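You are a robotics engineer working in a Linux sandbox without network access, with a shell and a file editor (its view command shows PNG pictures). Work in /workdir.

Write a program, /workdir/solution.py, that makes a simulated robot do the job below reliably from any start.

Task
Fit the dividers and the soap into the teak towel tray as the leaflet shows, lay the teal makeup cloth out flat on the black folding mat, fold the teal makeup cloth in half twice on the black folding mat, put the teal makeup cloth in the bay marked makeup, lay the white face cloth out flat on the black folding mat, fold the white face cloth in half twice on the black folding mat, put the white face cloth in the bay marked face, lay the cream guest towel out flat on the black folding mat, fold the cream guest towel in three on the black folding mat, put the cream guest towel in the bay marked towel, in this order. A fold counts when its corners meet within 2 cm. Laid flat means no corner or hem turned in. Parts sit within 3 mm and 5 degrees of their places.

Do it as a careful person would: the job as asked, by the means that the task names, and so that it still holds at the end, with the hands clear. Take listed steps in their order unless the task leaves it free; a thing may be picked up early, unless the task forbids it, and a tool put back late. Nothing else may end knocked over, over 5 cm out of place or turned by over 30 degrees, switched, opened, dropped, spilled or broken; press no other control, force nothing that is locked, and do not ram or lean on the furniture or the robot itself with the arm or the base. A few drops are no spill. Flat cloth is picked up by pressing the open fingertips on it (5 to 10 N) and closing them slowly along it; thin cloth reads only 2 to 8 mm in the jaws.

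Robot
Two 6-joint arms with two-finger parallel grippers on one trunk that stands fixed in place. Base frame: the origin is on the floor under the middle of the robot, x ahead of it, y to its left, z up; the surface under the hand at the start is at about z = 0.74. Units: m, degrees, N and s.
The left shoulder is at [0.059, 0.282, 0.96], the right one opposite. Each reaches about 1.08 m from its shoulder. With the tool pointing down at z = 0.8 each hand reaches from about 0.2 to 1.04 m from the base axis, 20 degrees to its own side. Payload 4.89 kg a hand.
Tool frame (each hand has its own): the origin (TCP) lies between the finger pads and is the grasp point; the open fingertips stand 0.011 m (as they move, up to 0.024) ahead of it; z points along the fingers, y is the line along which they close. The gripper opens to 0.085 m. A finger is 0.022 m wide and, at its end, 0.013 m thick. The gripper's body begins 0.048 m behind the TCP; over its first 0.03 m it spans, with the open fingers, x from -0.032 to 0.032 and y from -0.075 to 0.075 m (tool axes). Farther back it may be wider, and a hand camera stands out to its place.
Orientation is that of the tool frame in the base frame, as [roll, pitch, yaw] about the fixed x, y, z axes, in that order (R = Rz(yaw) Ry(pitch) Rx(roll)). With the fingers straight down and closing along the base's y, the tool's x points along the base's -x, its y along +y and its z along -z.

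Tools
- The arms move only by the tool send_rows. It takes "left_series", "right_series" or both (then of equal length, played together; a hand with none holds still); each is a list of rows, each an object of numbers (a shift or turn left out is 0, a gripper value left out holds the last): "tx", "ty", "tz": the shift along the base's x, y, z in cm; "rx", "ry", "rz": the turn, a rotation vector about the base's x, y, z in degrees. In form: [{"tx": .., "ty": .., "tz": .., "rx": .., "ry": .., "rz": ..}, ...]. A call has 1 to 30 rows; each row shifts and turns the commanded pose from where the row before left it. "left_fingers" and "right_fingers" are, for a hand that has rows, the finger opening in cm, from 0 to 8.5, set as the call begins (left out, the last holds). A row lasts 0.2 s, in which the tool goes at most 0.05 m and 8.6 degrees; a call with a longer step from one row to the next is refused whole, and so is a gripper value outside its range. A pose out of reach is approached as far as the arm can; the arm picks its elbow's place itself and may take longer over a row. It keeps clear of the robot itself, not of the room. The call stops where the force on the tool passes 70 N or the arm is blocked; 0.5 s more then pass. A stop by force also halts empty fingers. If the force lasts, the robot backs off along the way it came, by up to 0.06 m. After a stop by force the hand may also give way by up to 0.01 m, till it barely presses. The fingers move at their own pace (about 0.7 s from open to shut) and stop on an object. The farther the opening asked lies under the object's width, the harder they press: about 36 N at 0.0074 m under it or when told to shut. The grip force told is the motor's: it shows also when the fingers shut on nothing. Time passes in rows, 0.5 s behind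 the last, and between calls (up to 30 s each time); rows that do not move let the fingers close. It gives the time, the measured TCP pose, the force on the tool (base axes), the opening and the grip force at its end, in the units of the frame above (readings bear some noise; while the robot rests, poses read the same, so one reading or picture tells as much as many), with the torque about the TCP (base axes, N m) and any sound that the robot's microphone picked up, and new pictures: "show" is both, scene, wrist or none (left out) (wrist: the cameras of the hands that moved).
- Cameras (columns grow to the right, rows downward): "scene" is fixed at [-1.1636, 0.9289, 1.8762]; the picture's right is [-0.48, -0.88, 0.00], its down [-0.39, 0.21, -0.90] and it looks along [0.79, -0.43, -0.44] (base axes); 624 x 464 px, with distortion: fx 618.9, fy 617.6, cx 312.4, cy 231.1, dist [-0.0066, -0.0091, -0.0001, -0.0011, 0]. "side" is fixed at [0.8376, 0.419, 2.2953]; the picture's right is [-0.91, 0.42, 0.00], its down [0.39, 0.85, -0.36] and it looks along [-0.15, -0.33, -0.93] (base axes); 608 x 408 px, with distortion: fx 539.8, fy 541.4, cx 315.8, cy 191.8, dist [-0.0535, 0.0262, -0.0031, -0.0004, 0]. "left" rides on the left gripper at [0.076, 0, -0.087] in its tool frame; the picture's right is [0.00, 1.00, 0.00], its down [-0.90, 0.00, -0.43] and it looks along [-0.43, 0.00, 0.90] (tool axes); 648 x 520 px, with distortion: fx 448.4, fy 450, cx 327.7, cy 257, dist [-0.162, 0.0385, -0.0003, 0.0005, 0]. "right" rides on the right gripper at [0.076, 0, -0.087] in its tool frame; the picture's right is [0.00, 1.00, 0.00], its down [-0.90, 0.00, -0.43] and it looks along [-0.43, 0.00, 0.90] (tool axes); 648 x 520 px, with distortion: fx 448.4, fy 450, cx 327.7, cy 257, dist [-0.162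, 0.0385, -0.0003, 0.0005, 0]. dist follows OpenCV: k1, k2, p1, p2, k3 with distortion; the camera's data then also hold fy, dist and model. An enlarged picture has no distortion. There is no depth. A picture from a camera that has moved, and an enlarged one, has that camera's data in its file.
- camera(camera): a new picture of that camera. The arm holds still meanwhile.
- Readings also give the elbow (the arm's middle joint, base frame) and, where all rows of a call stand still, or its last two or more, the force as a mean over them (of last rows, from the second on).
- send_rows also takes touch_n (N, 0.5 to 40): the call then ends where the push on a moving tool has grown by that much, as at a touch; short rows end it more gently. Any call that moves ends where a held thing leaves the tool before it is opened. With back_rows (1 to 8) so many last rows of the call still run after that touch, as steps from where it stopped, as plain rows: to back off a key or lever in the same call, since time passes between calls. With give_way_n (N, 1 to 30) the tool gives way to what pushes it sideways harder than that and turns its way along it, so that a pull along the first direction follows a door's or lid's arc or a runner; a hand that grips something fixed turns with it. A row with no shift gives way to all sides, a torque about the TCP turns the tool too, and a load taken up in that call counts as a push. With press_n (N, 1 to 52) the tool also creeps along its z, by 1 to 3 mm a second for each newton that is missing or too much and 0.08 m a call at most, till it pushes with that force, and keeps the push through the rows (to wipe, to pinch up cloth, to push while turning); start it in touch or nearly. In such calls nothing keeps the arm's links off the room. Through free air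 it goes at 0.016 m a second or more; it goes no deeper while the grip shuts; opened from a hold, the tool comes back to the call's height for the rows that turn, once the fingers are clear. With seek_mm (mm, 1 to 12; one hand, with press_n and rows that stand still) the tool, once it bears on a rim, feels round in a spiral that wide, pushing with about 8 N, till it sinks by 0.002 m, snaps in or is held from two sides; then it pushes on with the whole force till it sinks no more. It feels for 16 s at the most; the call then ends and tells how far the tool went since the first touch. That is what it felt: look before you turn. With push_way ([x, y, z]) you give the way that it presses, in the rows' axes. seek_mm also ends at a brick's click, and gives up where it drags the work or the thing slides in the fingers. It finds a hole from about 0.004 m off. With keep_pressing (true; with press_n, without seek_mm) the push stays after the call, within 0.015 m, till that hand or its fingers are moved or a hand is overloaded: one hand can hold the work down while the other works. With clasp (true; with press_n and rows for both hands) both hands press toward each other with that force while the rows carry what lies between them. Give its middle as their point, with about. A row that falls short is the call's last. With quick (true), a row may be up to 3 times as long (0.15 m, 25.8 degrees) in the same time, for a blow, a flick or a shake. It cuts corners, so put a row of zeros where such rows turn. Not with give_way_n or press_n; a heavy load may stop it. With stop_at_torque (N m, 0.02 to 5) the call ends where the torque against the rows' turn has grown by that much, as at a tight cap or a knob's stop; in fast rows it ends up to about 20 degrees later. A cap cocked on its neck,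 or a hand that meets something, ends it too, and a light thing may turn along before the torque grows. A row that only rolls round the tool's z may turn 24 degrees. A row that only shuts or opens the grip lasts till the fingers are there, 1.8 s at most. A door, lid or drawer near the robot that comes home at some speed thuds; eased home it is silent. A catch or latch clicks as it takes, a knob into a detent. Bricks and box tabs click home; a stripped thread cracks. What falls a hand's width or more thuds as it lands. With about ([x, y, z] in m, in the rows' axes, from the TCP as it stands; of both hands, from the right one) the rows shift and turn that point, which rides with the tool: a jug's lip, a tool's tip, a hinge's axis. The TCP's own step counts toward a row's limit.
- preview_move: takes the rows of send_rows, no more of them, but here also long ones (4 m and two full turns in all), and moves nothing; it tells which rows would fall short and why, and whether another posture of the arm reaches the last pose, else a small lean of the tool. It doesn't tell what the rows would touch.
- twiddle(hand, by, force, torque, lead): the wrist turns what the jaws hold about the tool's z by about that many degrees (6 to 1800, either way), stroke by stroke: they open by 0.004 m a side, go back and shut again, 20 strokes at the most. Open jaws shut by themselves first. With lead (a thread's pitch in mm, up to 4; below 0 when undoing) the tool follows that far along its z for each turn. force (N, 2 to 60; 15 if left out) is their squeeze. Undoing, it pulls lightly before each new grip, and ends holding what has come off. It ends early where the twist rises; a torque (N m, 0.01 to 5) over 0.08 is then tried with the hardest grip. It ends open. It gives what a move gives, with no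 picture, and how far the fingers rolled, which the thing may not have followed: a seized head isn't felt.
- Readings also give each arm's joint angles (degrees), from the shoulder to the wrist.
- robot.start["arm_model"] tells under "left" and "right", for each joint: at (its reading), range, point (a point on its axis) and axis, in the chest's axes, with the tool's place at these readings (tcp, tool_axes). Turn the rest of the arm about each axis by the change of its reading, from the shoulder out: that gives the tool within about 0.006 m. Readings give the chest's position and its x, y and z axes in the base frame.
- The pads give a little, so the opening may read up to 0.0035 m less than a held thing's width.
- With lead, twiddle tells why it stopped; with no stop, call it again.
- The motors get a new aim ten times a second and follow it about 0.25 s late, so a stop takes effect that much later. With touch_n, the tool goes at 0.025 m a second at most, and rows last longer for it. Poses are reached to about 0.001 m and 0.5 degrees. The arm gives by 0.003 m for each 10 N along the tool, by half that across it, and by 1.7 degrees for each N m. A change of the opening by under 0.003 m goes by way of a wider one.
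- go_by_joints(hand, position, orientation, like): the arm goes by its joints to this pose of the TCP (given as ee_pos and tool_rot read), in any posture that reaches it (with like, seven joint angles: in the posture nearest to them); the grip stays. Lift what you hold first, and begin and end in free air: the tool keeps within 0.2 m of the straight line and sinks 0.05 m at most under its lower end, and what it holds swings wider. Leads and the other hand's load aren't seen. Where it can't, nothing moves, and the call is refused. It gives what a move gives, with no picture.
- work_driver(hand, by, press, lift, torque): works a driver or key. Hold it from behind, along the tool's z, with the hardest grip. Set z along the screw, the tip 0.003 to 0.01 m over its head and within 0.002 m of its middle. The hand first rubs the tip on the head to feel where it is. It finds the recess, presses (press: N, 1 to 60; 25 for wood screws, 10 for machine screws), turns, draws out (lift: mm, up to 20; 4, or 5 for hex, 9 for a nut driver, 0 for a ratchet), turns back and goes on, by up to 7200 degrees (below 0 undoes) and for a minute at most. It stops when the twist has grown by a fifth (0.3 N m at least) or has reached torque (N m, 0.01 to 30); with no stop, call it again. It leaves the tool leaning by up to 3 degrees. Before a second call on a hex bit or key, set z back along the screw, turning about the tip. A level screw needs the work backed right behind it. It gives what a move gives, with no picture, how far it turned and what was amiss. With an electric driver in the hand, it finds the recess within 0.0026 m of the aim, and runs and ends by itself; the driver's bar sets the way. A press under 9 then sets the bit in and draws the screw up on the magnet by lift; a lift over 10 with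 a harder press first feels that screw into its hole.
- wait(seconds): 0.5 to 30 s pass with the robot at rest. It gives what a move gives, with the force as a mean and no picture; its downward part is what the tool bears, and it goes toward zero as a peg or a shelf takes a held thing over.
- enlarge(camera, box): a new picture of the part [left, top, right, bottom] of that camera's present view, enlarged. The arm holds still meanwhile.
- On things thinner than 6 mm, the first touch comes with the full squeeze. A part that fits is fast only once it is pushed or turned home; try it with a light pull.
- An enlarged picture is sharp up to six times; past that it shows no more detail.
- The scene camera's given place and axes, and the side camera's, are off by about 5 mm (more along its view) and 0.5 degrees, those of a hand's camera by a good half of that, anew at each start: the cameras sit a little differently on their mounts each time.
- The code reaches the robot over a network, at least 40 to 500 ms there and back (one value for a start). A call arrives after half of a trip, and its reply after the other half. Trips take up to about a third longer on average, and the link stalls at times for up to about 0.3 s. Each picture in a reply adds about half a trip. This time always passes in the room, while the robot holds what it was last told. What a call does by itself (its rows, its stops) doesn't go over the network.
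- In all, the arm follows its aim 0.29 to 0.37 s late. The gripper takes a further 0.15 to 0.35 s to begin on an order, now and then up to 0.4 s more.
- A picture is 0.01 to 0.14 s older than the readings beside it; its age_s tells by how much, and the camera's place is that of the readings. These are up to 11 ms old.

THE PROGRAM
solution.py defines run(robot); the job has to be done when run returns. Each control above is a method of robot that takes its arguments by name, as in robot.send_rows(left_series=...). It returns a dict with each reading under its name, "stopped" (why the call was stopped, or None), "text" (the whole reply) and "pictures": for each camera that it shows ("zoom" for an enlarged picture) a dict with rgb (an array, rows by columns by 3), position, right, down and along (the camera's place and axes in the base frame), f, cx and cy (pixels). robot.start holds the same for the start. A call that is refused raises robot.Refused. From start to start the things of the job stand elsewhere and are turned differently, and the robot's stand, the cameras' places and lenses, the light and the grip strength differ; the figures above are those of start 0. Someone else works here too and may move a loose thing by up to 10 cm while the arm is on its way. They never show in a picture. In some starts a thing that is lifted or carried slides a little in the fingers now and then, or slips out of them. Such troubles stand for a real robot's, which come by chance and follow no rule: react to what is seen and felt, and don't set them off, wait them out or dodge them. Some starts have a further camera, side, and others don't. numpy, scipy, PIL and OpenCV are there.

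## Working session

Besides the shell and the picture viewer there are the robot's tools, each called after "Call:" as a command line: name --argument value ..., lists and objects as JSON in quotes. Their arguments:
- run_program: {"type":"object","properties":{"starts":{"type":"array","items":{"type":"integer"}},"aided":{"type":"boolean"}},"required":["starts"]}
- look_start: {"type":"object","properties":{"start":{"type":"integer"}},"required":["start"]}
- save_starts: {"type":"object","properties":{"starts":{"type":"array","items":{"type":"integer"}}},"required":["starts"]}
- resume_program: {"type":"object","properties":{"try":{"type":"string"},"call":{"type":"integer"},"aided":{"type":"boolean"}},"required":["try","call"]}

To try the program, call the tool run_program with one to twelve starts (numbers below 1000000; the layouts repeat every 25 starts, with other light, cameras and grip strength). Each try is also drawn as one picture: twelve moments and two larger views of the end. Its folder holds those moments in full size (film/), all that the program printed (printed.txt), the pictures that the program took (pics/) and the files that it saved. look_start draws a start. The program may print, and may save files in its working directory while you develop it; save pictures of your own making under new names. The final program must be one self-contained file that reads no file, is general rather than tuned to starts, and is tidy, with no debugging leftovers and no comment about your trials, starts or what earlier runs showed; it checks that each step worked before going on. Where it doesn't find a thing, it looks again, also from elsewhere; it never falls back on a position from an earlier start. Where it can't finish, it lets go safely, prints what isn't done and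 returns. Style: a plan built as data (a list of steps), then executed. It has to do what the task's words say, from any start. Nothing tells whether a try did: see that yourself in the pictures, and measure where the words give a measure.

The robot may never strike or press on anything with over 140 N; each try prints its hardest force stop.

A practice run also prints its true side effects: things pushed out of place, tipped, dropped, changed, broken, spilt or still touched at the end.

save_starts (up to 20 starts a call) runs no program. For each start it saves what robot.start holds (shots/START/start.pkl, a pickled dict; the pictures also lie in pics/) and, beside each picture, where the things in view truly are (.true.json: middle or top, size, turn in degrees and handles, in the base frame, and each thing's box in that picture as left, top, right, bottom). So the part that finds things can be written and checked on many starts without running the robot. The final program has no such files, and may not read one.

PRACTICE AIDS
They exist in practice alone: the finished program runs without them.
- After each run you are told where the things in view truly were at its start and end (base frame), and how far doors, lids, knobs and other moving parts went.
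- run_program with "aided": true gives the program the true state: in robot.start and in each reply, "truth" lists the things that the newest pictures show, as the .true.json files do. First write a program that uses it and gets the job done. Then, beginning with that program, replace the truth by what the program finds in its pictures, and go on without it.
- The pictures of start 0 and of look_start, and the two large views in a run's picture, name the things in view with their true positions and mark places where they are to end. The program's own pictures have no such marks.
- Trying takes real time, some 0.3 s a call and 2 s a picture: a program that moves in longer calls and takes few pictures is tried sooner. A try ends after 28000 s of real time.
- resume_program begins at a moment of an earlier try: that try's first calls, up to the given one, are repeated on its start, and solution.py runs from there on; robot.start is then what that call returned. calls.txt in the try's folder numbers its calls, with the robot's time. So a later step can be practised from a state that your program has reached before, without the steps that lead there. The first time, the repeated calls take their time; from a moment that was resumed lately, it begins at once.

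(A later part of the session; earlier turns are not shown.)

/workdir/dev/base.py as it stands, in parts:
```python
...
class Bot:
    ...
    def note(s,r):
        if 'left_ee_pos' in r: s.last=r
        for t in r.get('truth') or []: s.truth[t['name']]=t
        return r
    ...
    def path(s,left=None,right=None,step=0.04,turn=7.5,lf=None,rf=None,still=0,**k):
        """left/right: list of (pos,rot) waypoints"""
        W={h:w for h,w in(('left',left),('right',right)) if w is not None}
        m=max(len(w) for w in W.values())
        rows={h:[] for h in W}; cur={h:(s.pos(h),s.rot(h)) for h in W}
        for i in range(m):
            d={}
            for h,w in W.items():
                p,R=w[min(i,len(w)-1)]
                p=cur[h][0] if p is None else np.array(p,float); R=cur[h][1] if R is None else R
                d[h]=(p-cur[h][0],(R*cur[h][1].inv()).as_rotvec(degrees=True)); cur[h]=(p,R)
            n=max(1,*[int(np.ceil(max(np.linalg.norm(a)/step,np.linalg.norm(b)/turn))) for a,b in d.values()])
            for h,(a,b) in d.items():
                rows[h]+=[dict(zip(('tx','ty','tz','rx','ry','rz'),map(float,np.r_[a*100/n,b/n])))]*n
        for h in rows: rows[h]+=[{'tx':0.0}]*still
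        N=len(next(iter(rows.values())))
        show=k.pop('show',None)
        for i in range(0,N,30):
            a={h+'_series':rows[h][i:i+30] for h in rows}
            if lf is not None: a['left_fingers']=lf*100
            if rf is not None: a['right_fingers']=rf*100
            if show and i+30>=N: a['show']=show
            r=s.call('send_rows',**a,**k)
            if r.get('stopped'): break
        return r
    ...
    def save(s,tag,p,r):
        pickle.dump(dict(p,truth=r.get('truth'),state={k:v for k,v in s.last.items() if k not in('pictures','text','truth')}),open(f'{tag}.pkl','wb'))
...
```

View /workdir/v/a.png

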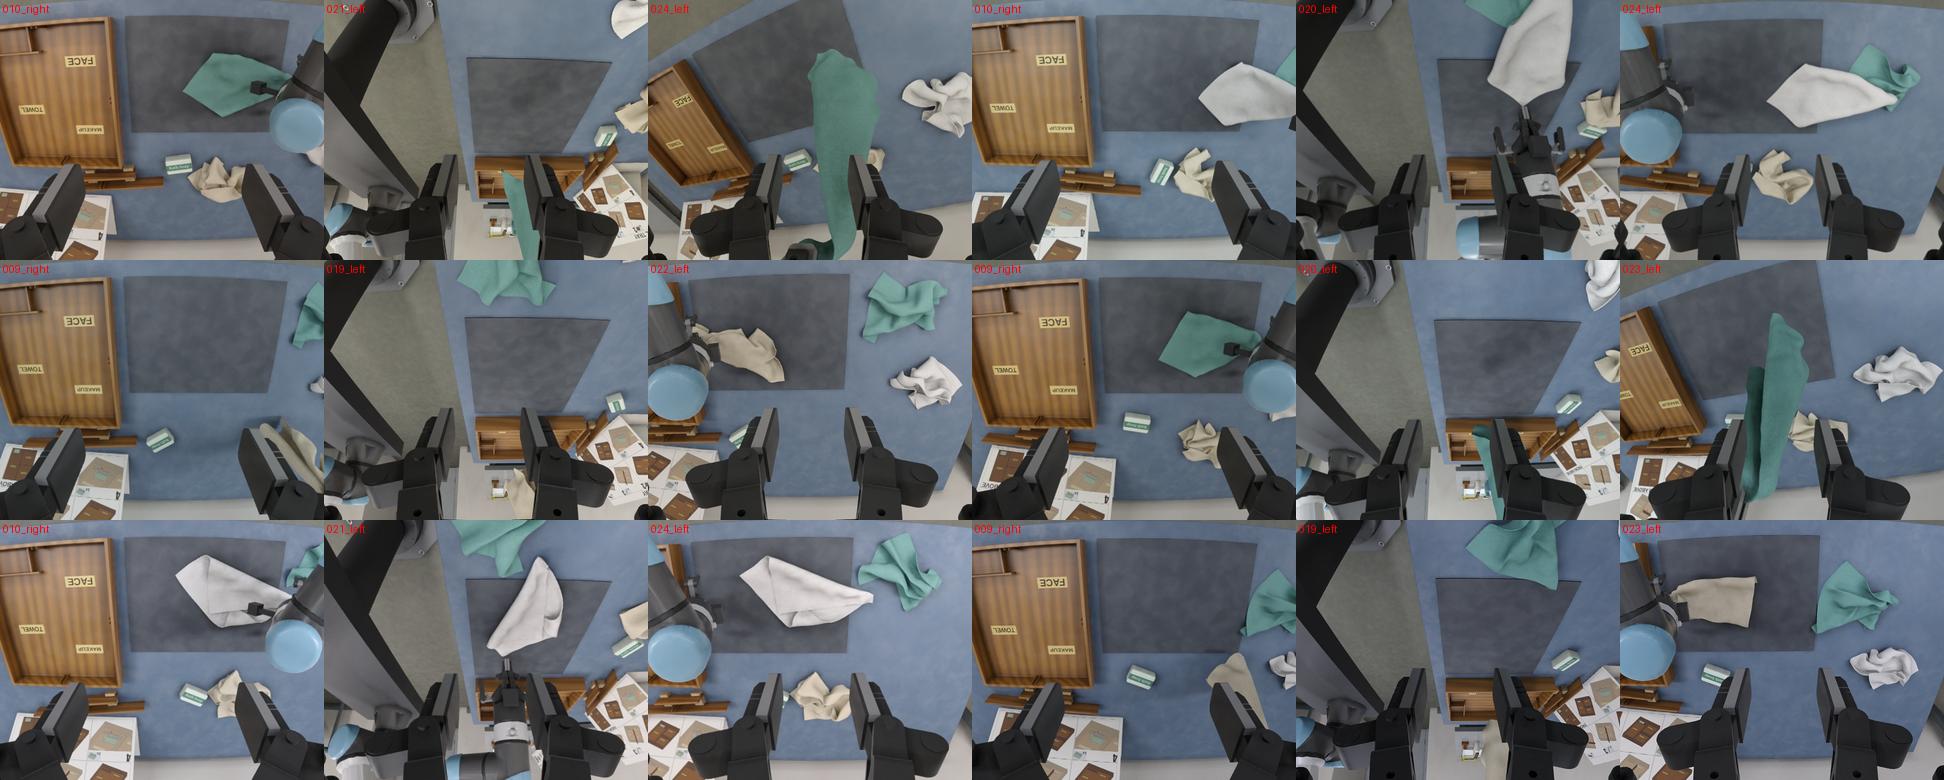

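```bash
cd /workdir; for d in runs/006_start3 runs/006_start4 runs/006_start5; do echo $d; grep 'send_rows' $d/log.txt| sed 's/stopped in row \([0-9]*\) (\([a-z]*\) hand): the force on the tool changed by as much.*as far along as the tool came[^l]*/TOUCH/; s/send_rows //; s/real=//' | cut -c1-330; done
```

```text
runs/006_start3
1 t=2.7 2.5  r [0.4932, -0.2702, 1.152] [-179.8, 0.0, 180.0] F[0.4, 0.0, -0.2] w0.0851 g0.0
2 t=5.9 3.8  l [0.573, 0.2737, 0.7775] [-179.7, 0.1, 112.9] F[0.2, 0.1, 0.5] w0.0395 g0.0
3 t=7.8 6.0 stopped in row 6 (left hand): the force on the tool changed by as much as was asked; the commanded pose now lies on the row's line, as far along as the tool got l [0.5727, 0.273, 0.764] [-179.8, 0.1, 112.9] F[0.2, 0.1, 1.3] w0.04 g0.2
4 t=14.0 18.5  l [0.5724, 0.2721, 0.7657] [179.7, -0.1, 112.9] F[-2.0, 0.3, 7.9] w0.0028 g7.8
5 t=20.9 23.1  l [0.5952, -0.1183, 1.1652] [-179.8, 0.3, -90.2] F[-0.3, 0.1, 0.8] w0.0028 g6.7
6 t=25.1 12.6  l [0.5939, 0.2507, 0.7759] [179.9, 29.7, -90.3] F[-0.4, 0.5, 0.3] w0.0028 g7.4
7 t=27.3 6.2  r [0.5435, -0.0709, 1.2002] [-179.9, 0.0, -180.0] F[-0.4, 0.6, -0.2] w0.0851 g0.1
8 t=29.2 3.0  l [0.5939, 0.2504, 0.7761] [179.9, 29.9, -90.3] F[-0.4, -0.2, 0.2] w0.0397 g0.1
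9 t=32.8 2.5  l [0.4973, 0.3301, 1.0992] [-179.9, 0.2, -179.9] F[-0.2, 0.5, -0.1] w0.0397 g0.0
10 t=36.6 3.1  r [0.6246, -0.006, 0.7815] [-180.0, 0.2, -90.0] F[0.2, -0.4, 0.1] w0.0406 g0.0
11 t=38.5 2.3 stopped in row 6 (right hand): the force on the tool changed by as much as was asked; the commanded pose now lies on the row's line, as far along as the tool got r [0.6263, -0.0065, 0.767] [179.9, 0.2, -90.0] F[-0.5, 0.1, 1.1] w0.0406 g0.9
12 t=40.7 5.3  r [0.6262, -0.0062, 0.7687] [179.9, -0.3, -90.0] F[-1.8, -1.2, 5.5] w0.0024 g28.1
13 t=43.8 8.3  r [0.5961, -0.0215, 1.1669] [179.9, -0.3, -90.0] F[0.1, -0.9, -0.3] w0.0024 g28.9
14 t=47.4 9.8  l [0.4941, 0.3801, 1.0505] [-180.0, 30.3, 90.2] F[-0.1, 0.4, 0.2] w0.0397 g0.1
15 t=49.9 5.5  r [0.5929, 0.1672, 1.1686] [-179.9, 0.0, -90.1] F[0.3, -1.0, 0.3] w0.0024 g29.1
16 t=52.9 8.3  l [0.533, 0.1992, 1.1584] [-172.4, 9.6, 158.6] F[-6.5, 23.6, -9.7] w0.0397 g0.0
runs/006_start4
1 t=3.4 3.4  r [0.5454, -0.3718, 1.1496] [180.0, 0.0, -180.0] F[0.5, 0.6, 1.1] w0.085 g0.1
2 t=7.2 3.3  l [0.8373, 0.4424, 0.7749] [-180.0, -0.2, -95.2] F[-0.5, 0.6, 0.1] w0.04 g0.1
3 t=9.1 4.2 stopped in row 5 (left hand): the force on the tool changed by as much as was asked; the commanded pose now lies on the row's line, as far along as the tool got l [0.8361, 0.4405, 0.764] [180.0, 0.1, -94.8] F[0.1, 0.5, 2.6] w0.04 g0.4
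4 t=15.3 17.3  l [0.8367, 0.4406, 0.7655] [-179.6, -0.1, -94.9] F[0.6, 0.5, 7.1] w0.0016 g6.9
5 t=21.3 17.5  l [0.6687, -0.1044, 1.1521] [-179.9, 0.1, -90.9] F[0.7, 0.2, -0.1] w0.0016 g6.6
6 t=24.8 8.9  l [0.6699, 0.239, 0.9087] [179.7, 29.7, -90.9] F[0.7, -0.1, 0.2] w0.0016 g6.0
7 t=27.0 5.4  r [0.5945, -0.1688, 1.1993] [-179.8, 0.0, 180.0] F[0.0, 0.5, 0.2] w0.085 g0.0
8 t=28.9 4.3  l [0.67, 0.2389, 0.9088] [179.7, 29.9, -90.9] F[0.2, 0.1, 0.1] w0.0405 g0.1
9 t=32.5 2.5  l [0.5436, 0.2316, 1.1004] [179.6, 0.2, -180.0] F[1.1, -0.3, 0.1] w0.0405 g0.0
10 t=37.2 3.5  r [0.6949, 0.0078, 0.7797] [179.9, 0.1, -90.1] F[0.0, 0.7, 0.6] w0.04 g0.0
11 t=39.1 2.6 stopped in row 6 (right hand): the force on the tool changed by as much as was asked; the commanded pose now lies on the row's line, as far along as the tool got r [0.6938, 0.0078, 0.7672] [179.9, 0.1, -90.1] F[0.0, -0.7, 1.4] w0.04 g0.2
12 t=42.3 7.5  r [0.6941, 0.0089, 0.7683] [-179.9, 0.2, -90.0] F[-1.3, 1.2, 7.9] w0.0 g31.3
13 t=43.6 2.7 stopped in row 3 (right hand): the held thing left the tool; the commanded pose is now the measured one r [0.6919, -0.001, 0.7885] [179.7, 0.0, -90.2] F[1.7, 0.9, -1.5] w0.0 g31.7
14 t=47.2 3.9  l [0.5439, 0.2793, 1.0524] [-179.8, 30.2, 90.2] F[0.1, 0.4, 0.3] w0.0405 g0.0
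15 t=53.4 4.8  r [0.6455, -0.2404, 0.7812] [-179.8, -19.6, -90.2] F[0.2, 0.3, -0.8] w0.0 g31.5
16 t=57.0 5.3  l [0.5949, 0.0301, 1.1992] [-179.8, 0.1, 179.9] F[0.4, -0.5, -1.0] w0.0405 g0.1
runs/006_start5
1 t=1.4 1.1  r [0.5441, -0.367, 1.1501] [179.8, 0.1, -180.0] F[-0.1, -0.3, 0.3] w0.0851 g0.1
2 t=4.5 2.6  l [0.9017, 0.0339, 0.7755] [-175.7, 4.0, -156.2] F[-0.2, 0.0, 1.1] w0.0401 g0.1
3 t=6.3 3.4 stopped in row 5 (left hand): the force on the tool changed by as much as was asked; the commanded pose now lies on the row's line, as far along as the tool got l [0.9015, 0.0365, 0.7653] [-175.8, 4.1, -156.2] F[-0.1, 0.2, 0.1] w0.0401 g0.1
4 t=8.9 8.2  l [0.9022, 0.0362, 0.7659] [-175.1, 4.6, -156.1] F[-0.5, 0.1, 8.3] w0.003 g27.6
5 t=11.4 9.8  l [0.8532, 0.0369, 1.0683] [-174.9, 4.2, -156.1] F[-1.2, -0.1, -0.8] w0.003 g28.3
6 t=13.0 7.0  l [0.8523, 0.1568, 1.0272] [156.7, 15.6, -161.1] F[-0.9, 0.0, 0.6] w0.003 g27.4
7 t=14.9 6.7  r [0.596, -0.169, 1.2004] [-179.8, 0.0, -180.0] F[-0.6, 0.0, -0.1] w0.0851 g0.1
8 t=16.4 3.8  l [0.8525, 0.1567, 1.0273] [156.7, 15.6, -161.1] F[-0.1, 0.3, -0.2] w0.0397 g0.0
9 t=19.0 1.8  l [0.5455, 0.2302, 1.0975] [-180.0, 0.2, -179.7] F[-0.7, 0.1, -0.1] w0.0397 g0.1
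10 t=22.9 4.0  r [0.8589, 0.1131, 0.7786] [-166.7, 8.8, -88.9] F[0.0, 0.8, 0.7] w0.04 g0.1
11 t=24.5 3.3 stopped in row 5 (right hand): the force on the tool changed by as much as was asked; the commanded pose now lies on the row's line, as far along as the tool got r [0.8578, 0.1137, 0.7697] [-166.7, 8.8, -88.9] F[-0.7, -1.0, 0.4] w0.0404 g0.0
12 t=26.8 6.7  r [0.8579, 0.1155, 0.7696] [-166.5, 8.8, -88.9] F[0.2, -0.7, 6.4] w0.0024 g27.7
13 t=30.1 11.8  r [0.645, -0.1188, 1.1662] [-166.7, 8.8, -88.9] F[-0.1, 0.1, -0.3] w0.0024 g27.8
14 t=33.5 9.4  l [0.5447, 0.2797, 1.0506] [-179.8, 29.9, 90.0] F[-0.6, -0.3, -0.3] w0.0397 g0.1
15 t=38.9 15.6  r [0.6461, -0.2415, 0.7798] [-179.8, -20.1, -90.2] F[0.1, 0.2, 1.1] w0.0021 g28.0
16 t=42.2 12.1  l [0.5955, 0.0309, 1.2] [179.9, 0.4, 179.9] F[0.5, 0.3, 0.5] w0.0397 g0.0
```

```bash
cd /workdir; python3 - <<'E'
from PIL import Image, ImageDraw
import pickle
W=Image.new('RGB',(216*10,173*5))
for s in range(25):
    d=pickle.load(open(f'shots/{s}/start.pkl','rb'))['pictures']
    for j,c in enumerate(('right','left')):
        m=Image.fromarray(d[c]['rgb']).resize((216,173)); ImageDraw.Draw(m).text((3,3),f'{s}{c[0]}',fill=(255,0,0))
        W.paste(m,((s%5*2+j)*216,s//5*173))
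    if s<6: print(s,[(d[c]['rgb'].shape,d[c]['f'],d[c]['cx'],d[c]['cy'],d[c]['dist'][:2].tolist()) for c in('left','right')])
W.save('v/a.png')
E
```

```text
0 [((520, 648, 3), 448.4, 327.7, 257.0, [-0.162, 0.0385]), ((520, 648, 3), 448.4, 327.7, 257.0, [-0.162, 0.0385])]
1 [((520, 648, 3), 448.4, 327.7, 257.0, [-0.162, 0.0385]), ((520, 648, 3), 448.4, 327.7, 257.0, [-0.162, 0.0385])]
2 [((520, 648, 3), 448.4, 327.7, 257.0, [-0.162, 0.0385]), ((520, 648, 3), 448.4, 327.7, 257.0, [-0.162, 0.0385])]
3 [((520, 648, 3), 448.4, 327.7, 257.0, [-0.162, 0.0385]), ((520, 648, 3), 448.4, 327.7, 257.0, [-0.162, 0.0385])]
4 [((520, 648, 3), 448.4, 327.7, 257.0, [-0.162, 0.0385]), ((520, 648, 3), 448.4, 327.7, 257.0, [-0.162, 0.0385])]
5 [((520, 648, 3), 448.4, 327.7, 257.0, [-0.162, 0.0385]), ((520, 648, 3), 448.4, 327.7, 257.0, [-0.162, 0.0385])]
```

View /workdir/v/a.png

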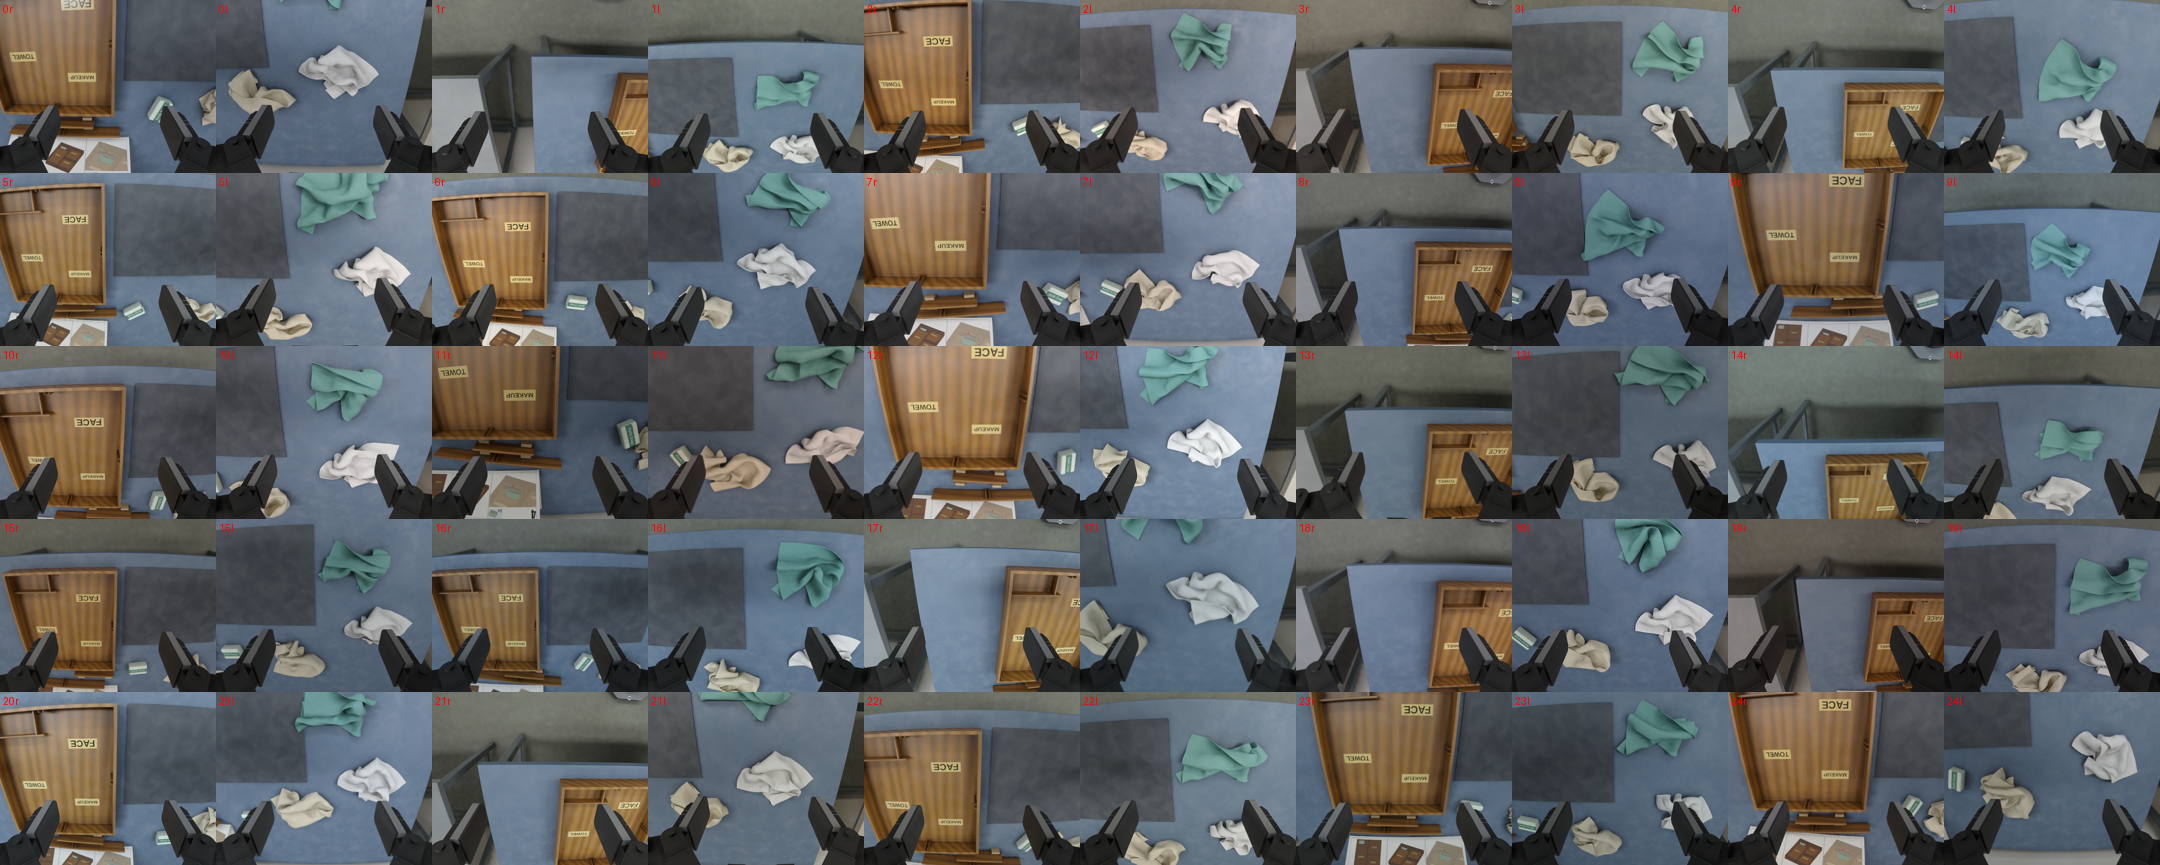

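```bash
cd /workdir
cat > dev/vis.py <<'E'
import numpy as np, cv2, pickle, json
from PIL import Image
def load(f):
    if f.endswith('.pkl'): return pickle.load(open(f,'rb'))
    p=json.load(open(f[:-4]+'.json')); p={k:(np.array(v) if isinstance(v,list) else v) for k,v in p.items()}
    p['rgb']=np.array(Image.open(f).convert('RGB')); return p
def project(p,X):
    d=np.asarray(X,float)-p['position']; z=np.maximum(d@p['along'],1e-3); x=d@p['right']/z; y=d@p['down']/z
    if 'dist' in p:
        k1,k2,p1,p2,k3=p['dist']; r=np.minimum(x*x+y*y,4); g=1+r*(k1+r*(k2+r*k3))
        x,y=x*g+2*p1*x*y+p2*(r+2*x*x),y*g+p1*(r+2*y*y)+2*p2*x*y
    return np.stack([p['cx']+p['f']*x,p['cy']+p.get('fy',p['f'])*y],-1)
E
python3 - <<'E'
import sys; sys.path.insert(0,'dev')
from vis import *
np.set_printoptions(precision=2,suppress=True)
R={}
for s in range(25):
    d=pickle.load(open(f'shots/{s}/start.pkl','rb'))['pictures']
    T={}
    import glob
    for f in glob.glob(f'shots/{s}/pics/*.true.json'):
        for t in json.load(open(f))['things']: T[t['name']]=t
    if 'black folding mat' not in T: continue
    M=np.array(T['black folding mat']['top'])
    p=d['left']; L=np.log(cv2.GaussianBlur(p['rgb'],(0,0),1).astype(float)+1)
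    def at(X,r=0.015):
        g=np.mgrid[-r:r:7j,-r:r:7j].reshape(2,-1).T; u=project(p,np.array(X)+np.c_[g,0*g[:,0]]).round().astype(int)
        if (u<0).any() or (u[:,0]>647).any() or (u[:,1]>310).any(): return None
        return np.median(L[u[:,1],u[:,0]],0)
    ref=at(M+[0.1,0.24,0],0.02)
    if ref is None: continue
    R.setdefault('ref',[]).append([ref[1],ref[0]-ref[1],ref[2]-ref[1]])
    for n,X in [('mat',M+[0.08,0.13,0]),('table',M+[0.08,0.5,0])]+[(n,T[n]['centre']) for n in('teal makeup cloth','white face cloth','cream guest towel') if n in T]:
        c=at(X)
        if c is not None: c=c-ref; R.setdefault(n,[]).append([c[1],c[0]-c[1],c[2]-c[1]])
for n,v in R.items(): v=np.array(v); print(n,len(v),np.median(v,0),v.min(0),v.max(0))
E
```

```text
ref 12 [ 4.64 -0.17  0.16] [ 4.57 -0.18  0.11] [ 4.8  -0.07  0.22]
mat 12 [-0.44  0.11 -0.09] [-0.51  0.09 -0.11] [-0.31  0.12 -0.07]
table 11 [ 0.12  0.02 -0.02] [ 0.05  0.01 -0.03] [ 0.19  0.03 -0.01]
white face cloth 6 [ 0.54  0.16 -0.16] [ 0.45  0.14 -0.17] [ 0.56  0.17 -0.15]
cream guest towel 1 [ 0.32  0.21 -0.28] [ 0.32  0.21 -0.28] [ 0.32  0.21 -0.28]
teal makeup cloth 9 [ 0.19 -0.22 -0.19] [ 0.14 -0.27 -0.21] [ 0.32 -0.17 -0.17]
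```

```bash
cd /workdir; cat > dev/p1_motion.py <<'E'
import cv2
import numpy as np
from scipy import ndimage, optimize
from scipy.spatial.transform import Rotation

HANDS = ("left", "right")
SIDE = {"left": 1, "right": -1}
OTHER = {"left": "right", "right": "left"}

# The robot (m).
TIP = 0.024                                  # shut fingertips ahead of the TCP
WRIST = 0.242                                # wrist centre behind the TCP
ARM_LENGTH = 0.805                           # usable distance from shoulder to first wrist joint
LENS = np.array([0.076, 0.0, -0.087])        # hand camera in the tool frame
WIDE = 0.085
FINGERS_DOWN = Rotation.from_euler("xyz", [180, 0, 180], degrees=True)


class Trouble(Exception):
    """A move or a check went wrong; the step may be tried again."""


# ---------------------------------------------------------------- geometry

def unit(v):
    return np.asarray(v, float) / max(np.linalg.norm(v), 1e-9)


def heading(v):
    return np.degrees(np.arctan2(v[1], v[0]))


def way(angle):
    return np.array([np.cos(np.radians(angle)), np.sin(np.radians(angle))])


def across(v):
    return np.array([-v[1], v[0]])


def wrap(angle, period=360):
    return (angle + period / 2) % period - period / 2


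def pose(xy, z, yaw=0.0, lean=(0.0, 0.0)):
    """Fingertip point, turn about the vertical and the level way the fingers lean (degrees).

    At yaw 0 the jaws close along y and the camera is on the robot's side of the hand."""
    return np.array([xy[0], xy[1], z, yaw, lean[0], lean[1]], float)


def shifted(q, xy=(0.0, 0.0), z=0.0):
    return q + pose(xy, z)


def rotation_of(q):
    return (Rotation.from_rotvec([q[5], -q[4], 0], degrees=True)
            * Rotation.from_euler("z", q[3], degrees=True) * FINGERS_DOWN)


def tcp_of(q):
    return q[:3] - rotation_of(q).apply([0, 0, TIP])


def shoulder(hand):
    return np.array([0.06, 0.42 * SIDE[hand], 0.96])


def arm_stretch(hand, q):
    """Distance from the shoulder to the first wrist joint at this pose."""
    axis = rotation_of(q).apply([0, 0, 1])
    wrist = q[:3] - (WRIST + TIP) * axis - shoulder(hand)
    turn = heading(wrist) + SIDE[hand] * np.degrees(np.arcsin(min(1, 0.134 / np.hypot(*wrist[:2]))))
    normal = np.append(across(way(turn)), 0)
    joint = wrist - 0.1 * unit(np.cross(axis, normal))
    return np.linalg.norm(joint - normal * (joint @ normal))


def in_reach(hand, q):
    return arm_stretch(hand, q) < ARM_LENGTH


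def leaned(hand, q, along=None, most=45):
    """The pose, leaned just far enough to be in reach (away from the shoulder, or along a line)."""
    out = unit(q[:2] - shoulder(hand)[:2])
    step = out if along is None else along * np.sign(along @ out)
    q = q.copy()
    for _ in range(most):
        if in_reach(hand, q):
            break
        q[4:] += step
    return q


# ---------------------------------------------------------------- moving

class Arms:
    """Moves both hands through fingertip poses and keeps the newest readings."""

    def __init__(self, robot):
        self.robot = robot
        self.reading = robot.start
        self.aim = {h: pose((0, 0), 0) for h in HANDS}
        for h in HANDS:
            self.aim[h] = self.measured(h)

    def call(self, name, **arguments):
        try:
            reply = getattr(self.robot, name)(**arguments)
        except self.robot.Refused as refusal:
            raise Trouble(f"{name} was refused: {refusal}")
        if "left_ee_pos" in reply:
            self.reading = reply
        return reply

    def tool(self, hand):
        return (np.array(self.reading[hand + "_ee_pos"]),
                Rotation.from_euler("xyz", self.reading[hand + "_tool_rot"], degrees=True))

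    def measured(self, hand):
        tcp, turn = self.tool(hand)
        axis = turn.apply([0, 0, 1])
        lean = unit(axis[:2]) * np.degrees(np.arccos(np.clip(-axis[2], -1, 1)))
        upright = Rotation.from_rotvec([-lean[1], lean[0], 0], degrees=True) * turn
        yaw = heading(-upright.apply([1, 0, 0]))
        yaw = self.aim[hand][3] + wrap(yaw - self.aim[hand][3])
        tip = tcp + TIP * axis
        return pose(tip, tip[2], yaw, lean)

    def width(self, hand):
        return self.reading[hand + "_grip_width"]

    def force(self, hand):
        return np.array(self.reading[hand + "_force"])

    def go(self, paths, speed=0.24, fingers=None, rest=0, **options):
        """Takes each hand through its list of poses, in step. Returns whether a touch ended it."""
        paths = {h: np.atleast_2d(p) for h, p in paths.items()}
        track = {h: [self.aim[h]] for h in paths}
        for i in range(max(len(p) for p in paths.values())):
            legs = {h: (track[h][-1], p[min(i, len(p) - 1)]) for h, p in paths.items()}
            count = 1
            for a, b in legs.values():
                turn = np.hypot(b[3] - a[3], np.linalg.norm(b[4:] - a[4:]))
                length = np.linalg.norm(b[:3] - a[:3])
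                count = max(count, turn / 8, length / (0.2 * speed),
                            (length + TIP * np.radians(np.linalg.norm(b[4:] - a[4:]))) / 0.049)
            for h, (a, b) in legs.items():
                track[h] += list(np.linspace(a, b, int(np.ceil(count)) + 1)[1:])
        for poses in track.values():
            poses += [poses[-1]] * rest
        total = len(next(iter(track.values()))) - 1
        size = int(np.ceil(total / np.ceil(total / 30)))
        for first in range(0, total, size):
            part = {h: poses[first:first + size + 1] for h, poses in track.items()}
            arguments = {h + "_series": [row_between(a, b) for a, b in zip(p, p[1:])] for h, p in part.items()}
            arguments.update({h + "_fingers": round(100 * w, 2) for h, w in (fingers or {}).items() if first == 0})
            stopped = self.call("send_rows", **arguments, **options)["stopped"]
            astray = False
            for h, p in part.items():
                self.aim[h] = p[-1]
                now = self.measured(h)
                off = np.linalg.norm(now[:3] - p[-1][:3]) > 0.012 or np.abs(now[3:] - p[-1][3:]).max() > 4
                if stopped or off or "press_n" in options:
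                    self.aim[h] = now
                astray |= off and "press_n" not in options
            if stopped and "as much as was asked" in stopped:
                return True
            if stopped or astray:
                raise Trouble(stopped or "an arm fell short of its aim")
        return False

    def stay(self, hands, rows=1, **options):
        return self.go({h: self.aim[h] for h in hands}, rest=rows - 1, **options)


def row_between(a, b):
    shift = 100 * (tcp_of(b) - tcp_of(a))
    turn = (rotation_of(b) * rotation_of(a).inv()).as_rotvec(degrees=True)
    return {k: round(float(v), 4) for k, v in zip(("tx", "ty", "tz", "rx", "ry", "rz"), (*shift, *turn))}

E
cat > dev/p2_vision.py <<'E'

# ---------------------------------------------------------------- seeing

TABLE = 0.74

# Hand-camera pixels that the open fingers and the gripper cover, as parts of the picture's size.
GRIPPER_SHADOW = [[(0, 0.76), (0.10, 0.68), (0.19, 0.58), (0.29, 0.58), (0.30, 0.72), (0.24, 0.96), (0, 1)],
                  [(1, 0.76), (0.91, 0.68), (0.82, 0.58), (0.72, 0.58), (0.70, 0.72), (0.77, 0.96), (1, 1)],
                  [(0, 0.95), (1, 0.95), (1, 1), (0, 1)]]


class View:
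    """One picture with its camera. Colours are (brightness, red, blue) logs against the table's."""

    def __init__(self, picture):
        self.rgb = picture["rgb"]
        self.place = np.array(picture["position"], float)
        self.axes = np.array([picture["right"], picture["down"], picture["along"]], float)
        self.focal = np.array([picture["f"], picture.get("fy", picture["f"])], float)
        self.centre = np.array([picture["cx"], picture["cy"]], float)
        self.dist = np.array(picture.get("dist", np.zeros(5)), float)
        self.size = np.array(self.rgb.shape[1::-1])
        hidden = np.zeros(self.rgb.shape[:2], np.uint8)
        for outline in GRIPPER_SHADOW:
            cv2.fillPoly(hidden, [(np.array(outline) * self.size).astype(np.int32)], 1)
        self.clear = hidden == 0
        smooth = log_colours(cv2.GaussianBlur(self.rgb.astype(np.float32), (0, 0), 3))[self.clear]
        smooth = smooth[smooth[:, 0] > np.log(35)]
        table = np.median(smooth[smooth[:, 2] >= np.quantile(smooth[:, 2], 0.85)], axis=0)
        self.colour = log_colours(cv2.GaussianBlur(self.rgb.astype(np.float32), (0, 0), 0.7)) - table

    def pixels(self, points):
        local = (np.asarray(points, float) - self.place) @ self.axes.T
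        x, y = np.moveaxis(local[..., :2] / np.maximum(local[..., 2:], 1e-3), -1, 0)
        k1, k2, p1, p2, k3 = self.dist
        r = np.minimum(x * x + y * y, 2.0)
        gain = 1 + r * (k1 + r * (k2 + r * k3))
        bent = np.stack([x * gain + 2 * p1 * x * y + p2 * (r + 2 * x * x),
                         y * gain + p1 * (r + 2 * y * y) + 2 * p2 * x * y], -1)
        return bent * self.focal + self.centre

    def sample(self, points):
        """Colours at a grid of points in space, and whether each is in clear view."""
        uv = self.pixels(points).astype(np.float32)
        colour = cv2.remap(self.colour, uv, None, cv2.INTER_LINEAR)
        return colour, cv2.remap(self.clear.astype(np.uint8), uv, None, cv2.INTER_NEAREST) > 0


def log_colours(rgb):
    r, g, b = np.moveaxis(np.log(rgb + 2), -1, 0)
    return np.stack([g, r - g, b - g], -1)


class Chart:
    """A view redrawn from straight above on a level plane: rows run along x, columns along y."""

    def __init__(self, view, middle, half, z, cell=0.001):
        self.cell = cell
        self.origin = np.asarray(middle, float) - half
        rows, columns = (2 * np.asarray(half) / cell).astype(int)
        self.xy = self.origin + cell * np.moveaxis(np.mgrid[:rows, :columns], 0, -1)
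        colour, self.seen = view.sample(np.dstack([self.xy, np.full((rows, columns), z)]))
        self.light, self.red, self.blue = np.moveaxis(colour, -1, 0)

    def box(self, middle, half, yaw=0.0):
        d = self.xy - middle
        return (np.abs(d @ way(yaw)) < half[0]) & (np.abs(d @ way(yaw + 90)) < half[1])

    def blobs(self, mask, least, trim=0.003, bridge=0.003):
        """The mask's filled patches of at least that area, the largest first."""
        mask = (mask & self.seen).astype(np.uint8)
        for operation, size in ((cv2.MORPH_OPEN, trim), (cv2.MORPH_CLOSE, bridge)):
            n = int(size / self.cell) | 1
            mask = cv2.morphologyEx(mask, operation, cv2.getStructuringElement(cv2.MORPH_ELLIPSE, (n, n)))
        contours = cv2.findContours(mask, cv2.RETR_EXTERNAL, cv2.CHAIN_APPROX_NONE)[0]
        found = [Blob(self, c) for c in contours if cv2.contourArea(c) * self.cell ** 2 > least]
        return sorted(found, key=lambda blob: -blob.area)


class Blob:
    """A patch on a chart; its outline runs anticlockwise as seen from above."""

    def __init__(self, chart, contour):
        self.chart = chart
        self.mask = cv2.drawContours(np.zeros(chart.seen.shape, np.uint8), [contour], -1, 1, -1) > 0
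        self.area = self.mask.sum() * chart.cell ** 2
        self.middle = chart.xy[self.mask].mean(0)
        points = chart.origin + chart.cell * contour[:, 0, ::-1]
        if cv2.contourArea(points.astype(np.float32), True) < 0:
            points = points[::-1]
        points = ndimage.gaussian_filter1d(points, 1.0, axis=0, mode="wrap")
        ring = np.vstack([points, points[:1]])
        walked = np.append(0, np.cumsum(np.linalg.norm(np.diff(ring, axis=0), axis=1)))
        marks = np.arange(0, walked[-1], 0.001)
        self.outline = np.stack([np.interp(marks, walked, ring[:, k]) for k in (0, 1)], -1)
        self.whole = not (self.mask & ~ndimage.binary_erosion(chart.seen, iterations=3)).any()

    def covers(self, xy):
        i, j = np.round((xy - self.chart.origin) / self.chart.cell).astype(int)
        return 0 <= i < self.mask.shape[0] and 0 <= j < self.mask.shape[1] and self.mask[i, j]

    def rectangle(self):
        """Corners of the tightest rectangle round the patch, anticlockwise."""
        corners = cv2.boxPoints(cv2.minAreaRect((1000 * self.outline).astype(np.float32))) / 1000
        return corners.astype(float)[np.argsort([heading(c - corners.mean(0)) for c in corners])]


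def is_wood(c):
    return (c.red > 0.38) & (c.blue < -0.5)


def is_teal(c):
    return (c.red < -0.06) & (c.red + c.blue < -0.2)


def is_pale(c):
    return (c.red > 0.07) & (c.red < 0.36) & (c.blue < -0.08) & (c.light - 1.5 * c.blue > 0.25)


def is_white(c):
    return is_pale(c) & (cv2.medianBlur(c.blue, 5) > -0.245)


def is_cream(c):
    return is_pale(c) & (cv2.medianBlur(c.blue, 5) < -0.235) & (c.blue > -0.6)

E
cat > dev/dbg.py <<'E'
"""dev-only logging and pictures"""
import time, pickle, os, sys, numpy as np, cv2, json
from PIL import Image
def build(parts=None):
    import glob
    src=''.join(open(f).read() for f in sorted(glob.glob('/workdir/dev/p[0-9]*_*.py')))
    return src
def load(f):
    if f.endswith('.pkl'): return pickle.load(open(f,'rb'))
    p=json.load(open(f[:-4]+'.json')); p={k:(np.array(v) if isinstance(v,list) else v) for k,v in p.items()}
    p['rgb']=np.array(Image.open(f).convert('RGB')); return p
def chart_rgb(c):
    g=c.light+4.7; im=np.exp(np.stack([g+c.red-0.16,g,g+c.blue+0.16],-1)); im[~c.seen]=0
    return np.ascontiguousarray(np.clip(im,0,255).astype(np.uint8))
def px(c,xy): return tuple(int(v) for v in np.round((np.asarray(xy)[:2]-c.origin)/c.cell)[::-1])
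class Spy:
    def __init__(s,robot):
        s._r=robot; s.start=robot.start; s.Refused=robot.Refused; s.n=0; s.f=open('log.txt','w'); s.truth={}; s.k=0; s.t=0
        s._t(robot.start); s.t0=time.time()
    def _t(s,r):
        for t in r.get('truth') or []: s.truth[t['name']]=t
    def say(s,*a):
        with np.printoptions(precision=3,suppress=True,linewidth=200): print('#',*a,file=s.f,flush=True)
    def save(s,im,tag):
        s.k+=1; Image.fromarray(im).save(f'd{s.k:03d}_c{s.n}_{tag}.jpg',quality=88)
    def __getattr__(s,name):
        def f(**k):
            t=time.time(); r=getattr(s._r,name)(**k); s.n+=1; s._t(r)
            if 'time_s' in r and 'left_ee_pos' in r:
                s.t=r['time_s']
                hs=[h for h in('left','right') if h+'_series' in k or k.get('hand')==h]
                note=' '.join(l for l in r['text'].split('\n') if not l.startswith(('time_s','left','right','chest')))
                if 'as much as was asked' in note: note='TOUCH'
                o={a:b for a,b in k.items() if 'series' not in a}
                print(s.n,f"t={r['time_s']} ({time.time()-t:.0f})",len(k.get('left_series',k.get('right_series',[]))),o or '',*[f"{h[0].upper()} {r[h+'_ee_pos']} {[round(v) for v in r[h+'_tool_rot']]} F{r[h+'_force']} w{r[h+'_grip_width']} g{r[h+'_grasp_force']}".replace(', ',',') for h in hs],note[:300],file=s.f,flush=True)
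            else: print(s.n,name,k if name!='preview_move' else r['text'],file=s.f,flush=True)
            return r
        return f
E
cat > dev/core.py <<'E'
import dbg
exec(compile(dbg.build(),'core_src','exec'))
E
python3 - <<'E'
import sys; sys.path.insert(0,'dev')
from core import *
import dbg, glob
from PIL import Image
ims=[]
fs=['runs/006_start3/pics/010_right.png','runs/006_start4/pics/024_left.png','runs/006_start7/pics/024_left.png','runs/006_start5/pics/022_left.png','shots/11/pics/000_left.png','shots/9/pics/000_left.png','shots/8/pics/000_left.png','shots/2/pics/000_left.png']
for f in fs:
    v=View(dbg.load(f)); c=Chart(v,v.place[:2]+[0.22,0],(0.27,0.38),0.745)
    im=dbg.chart_rgb(c)
    for fn,col in((is_teal,(255,0,0)),(is_white,(0,0,255)),(is_cream,(255,0,255))):
        for b in c.blobs(fn(c),0.002): cv2.polylines(im,[np.array([dbg.px(c,p) for p in b.outline])],True,col,1)
    ims.append(im)
Image.fromarray(np.vstack([np.hstack(ims[i:i+2]) for i in(0,2,4,6)])).resize((1140,1620)).save('v/a.png')
E
```

```text
(no output)
```

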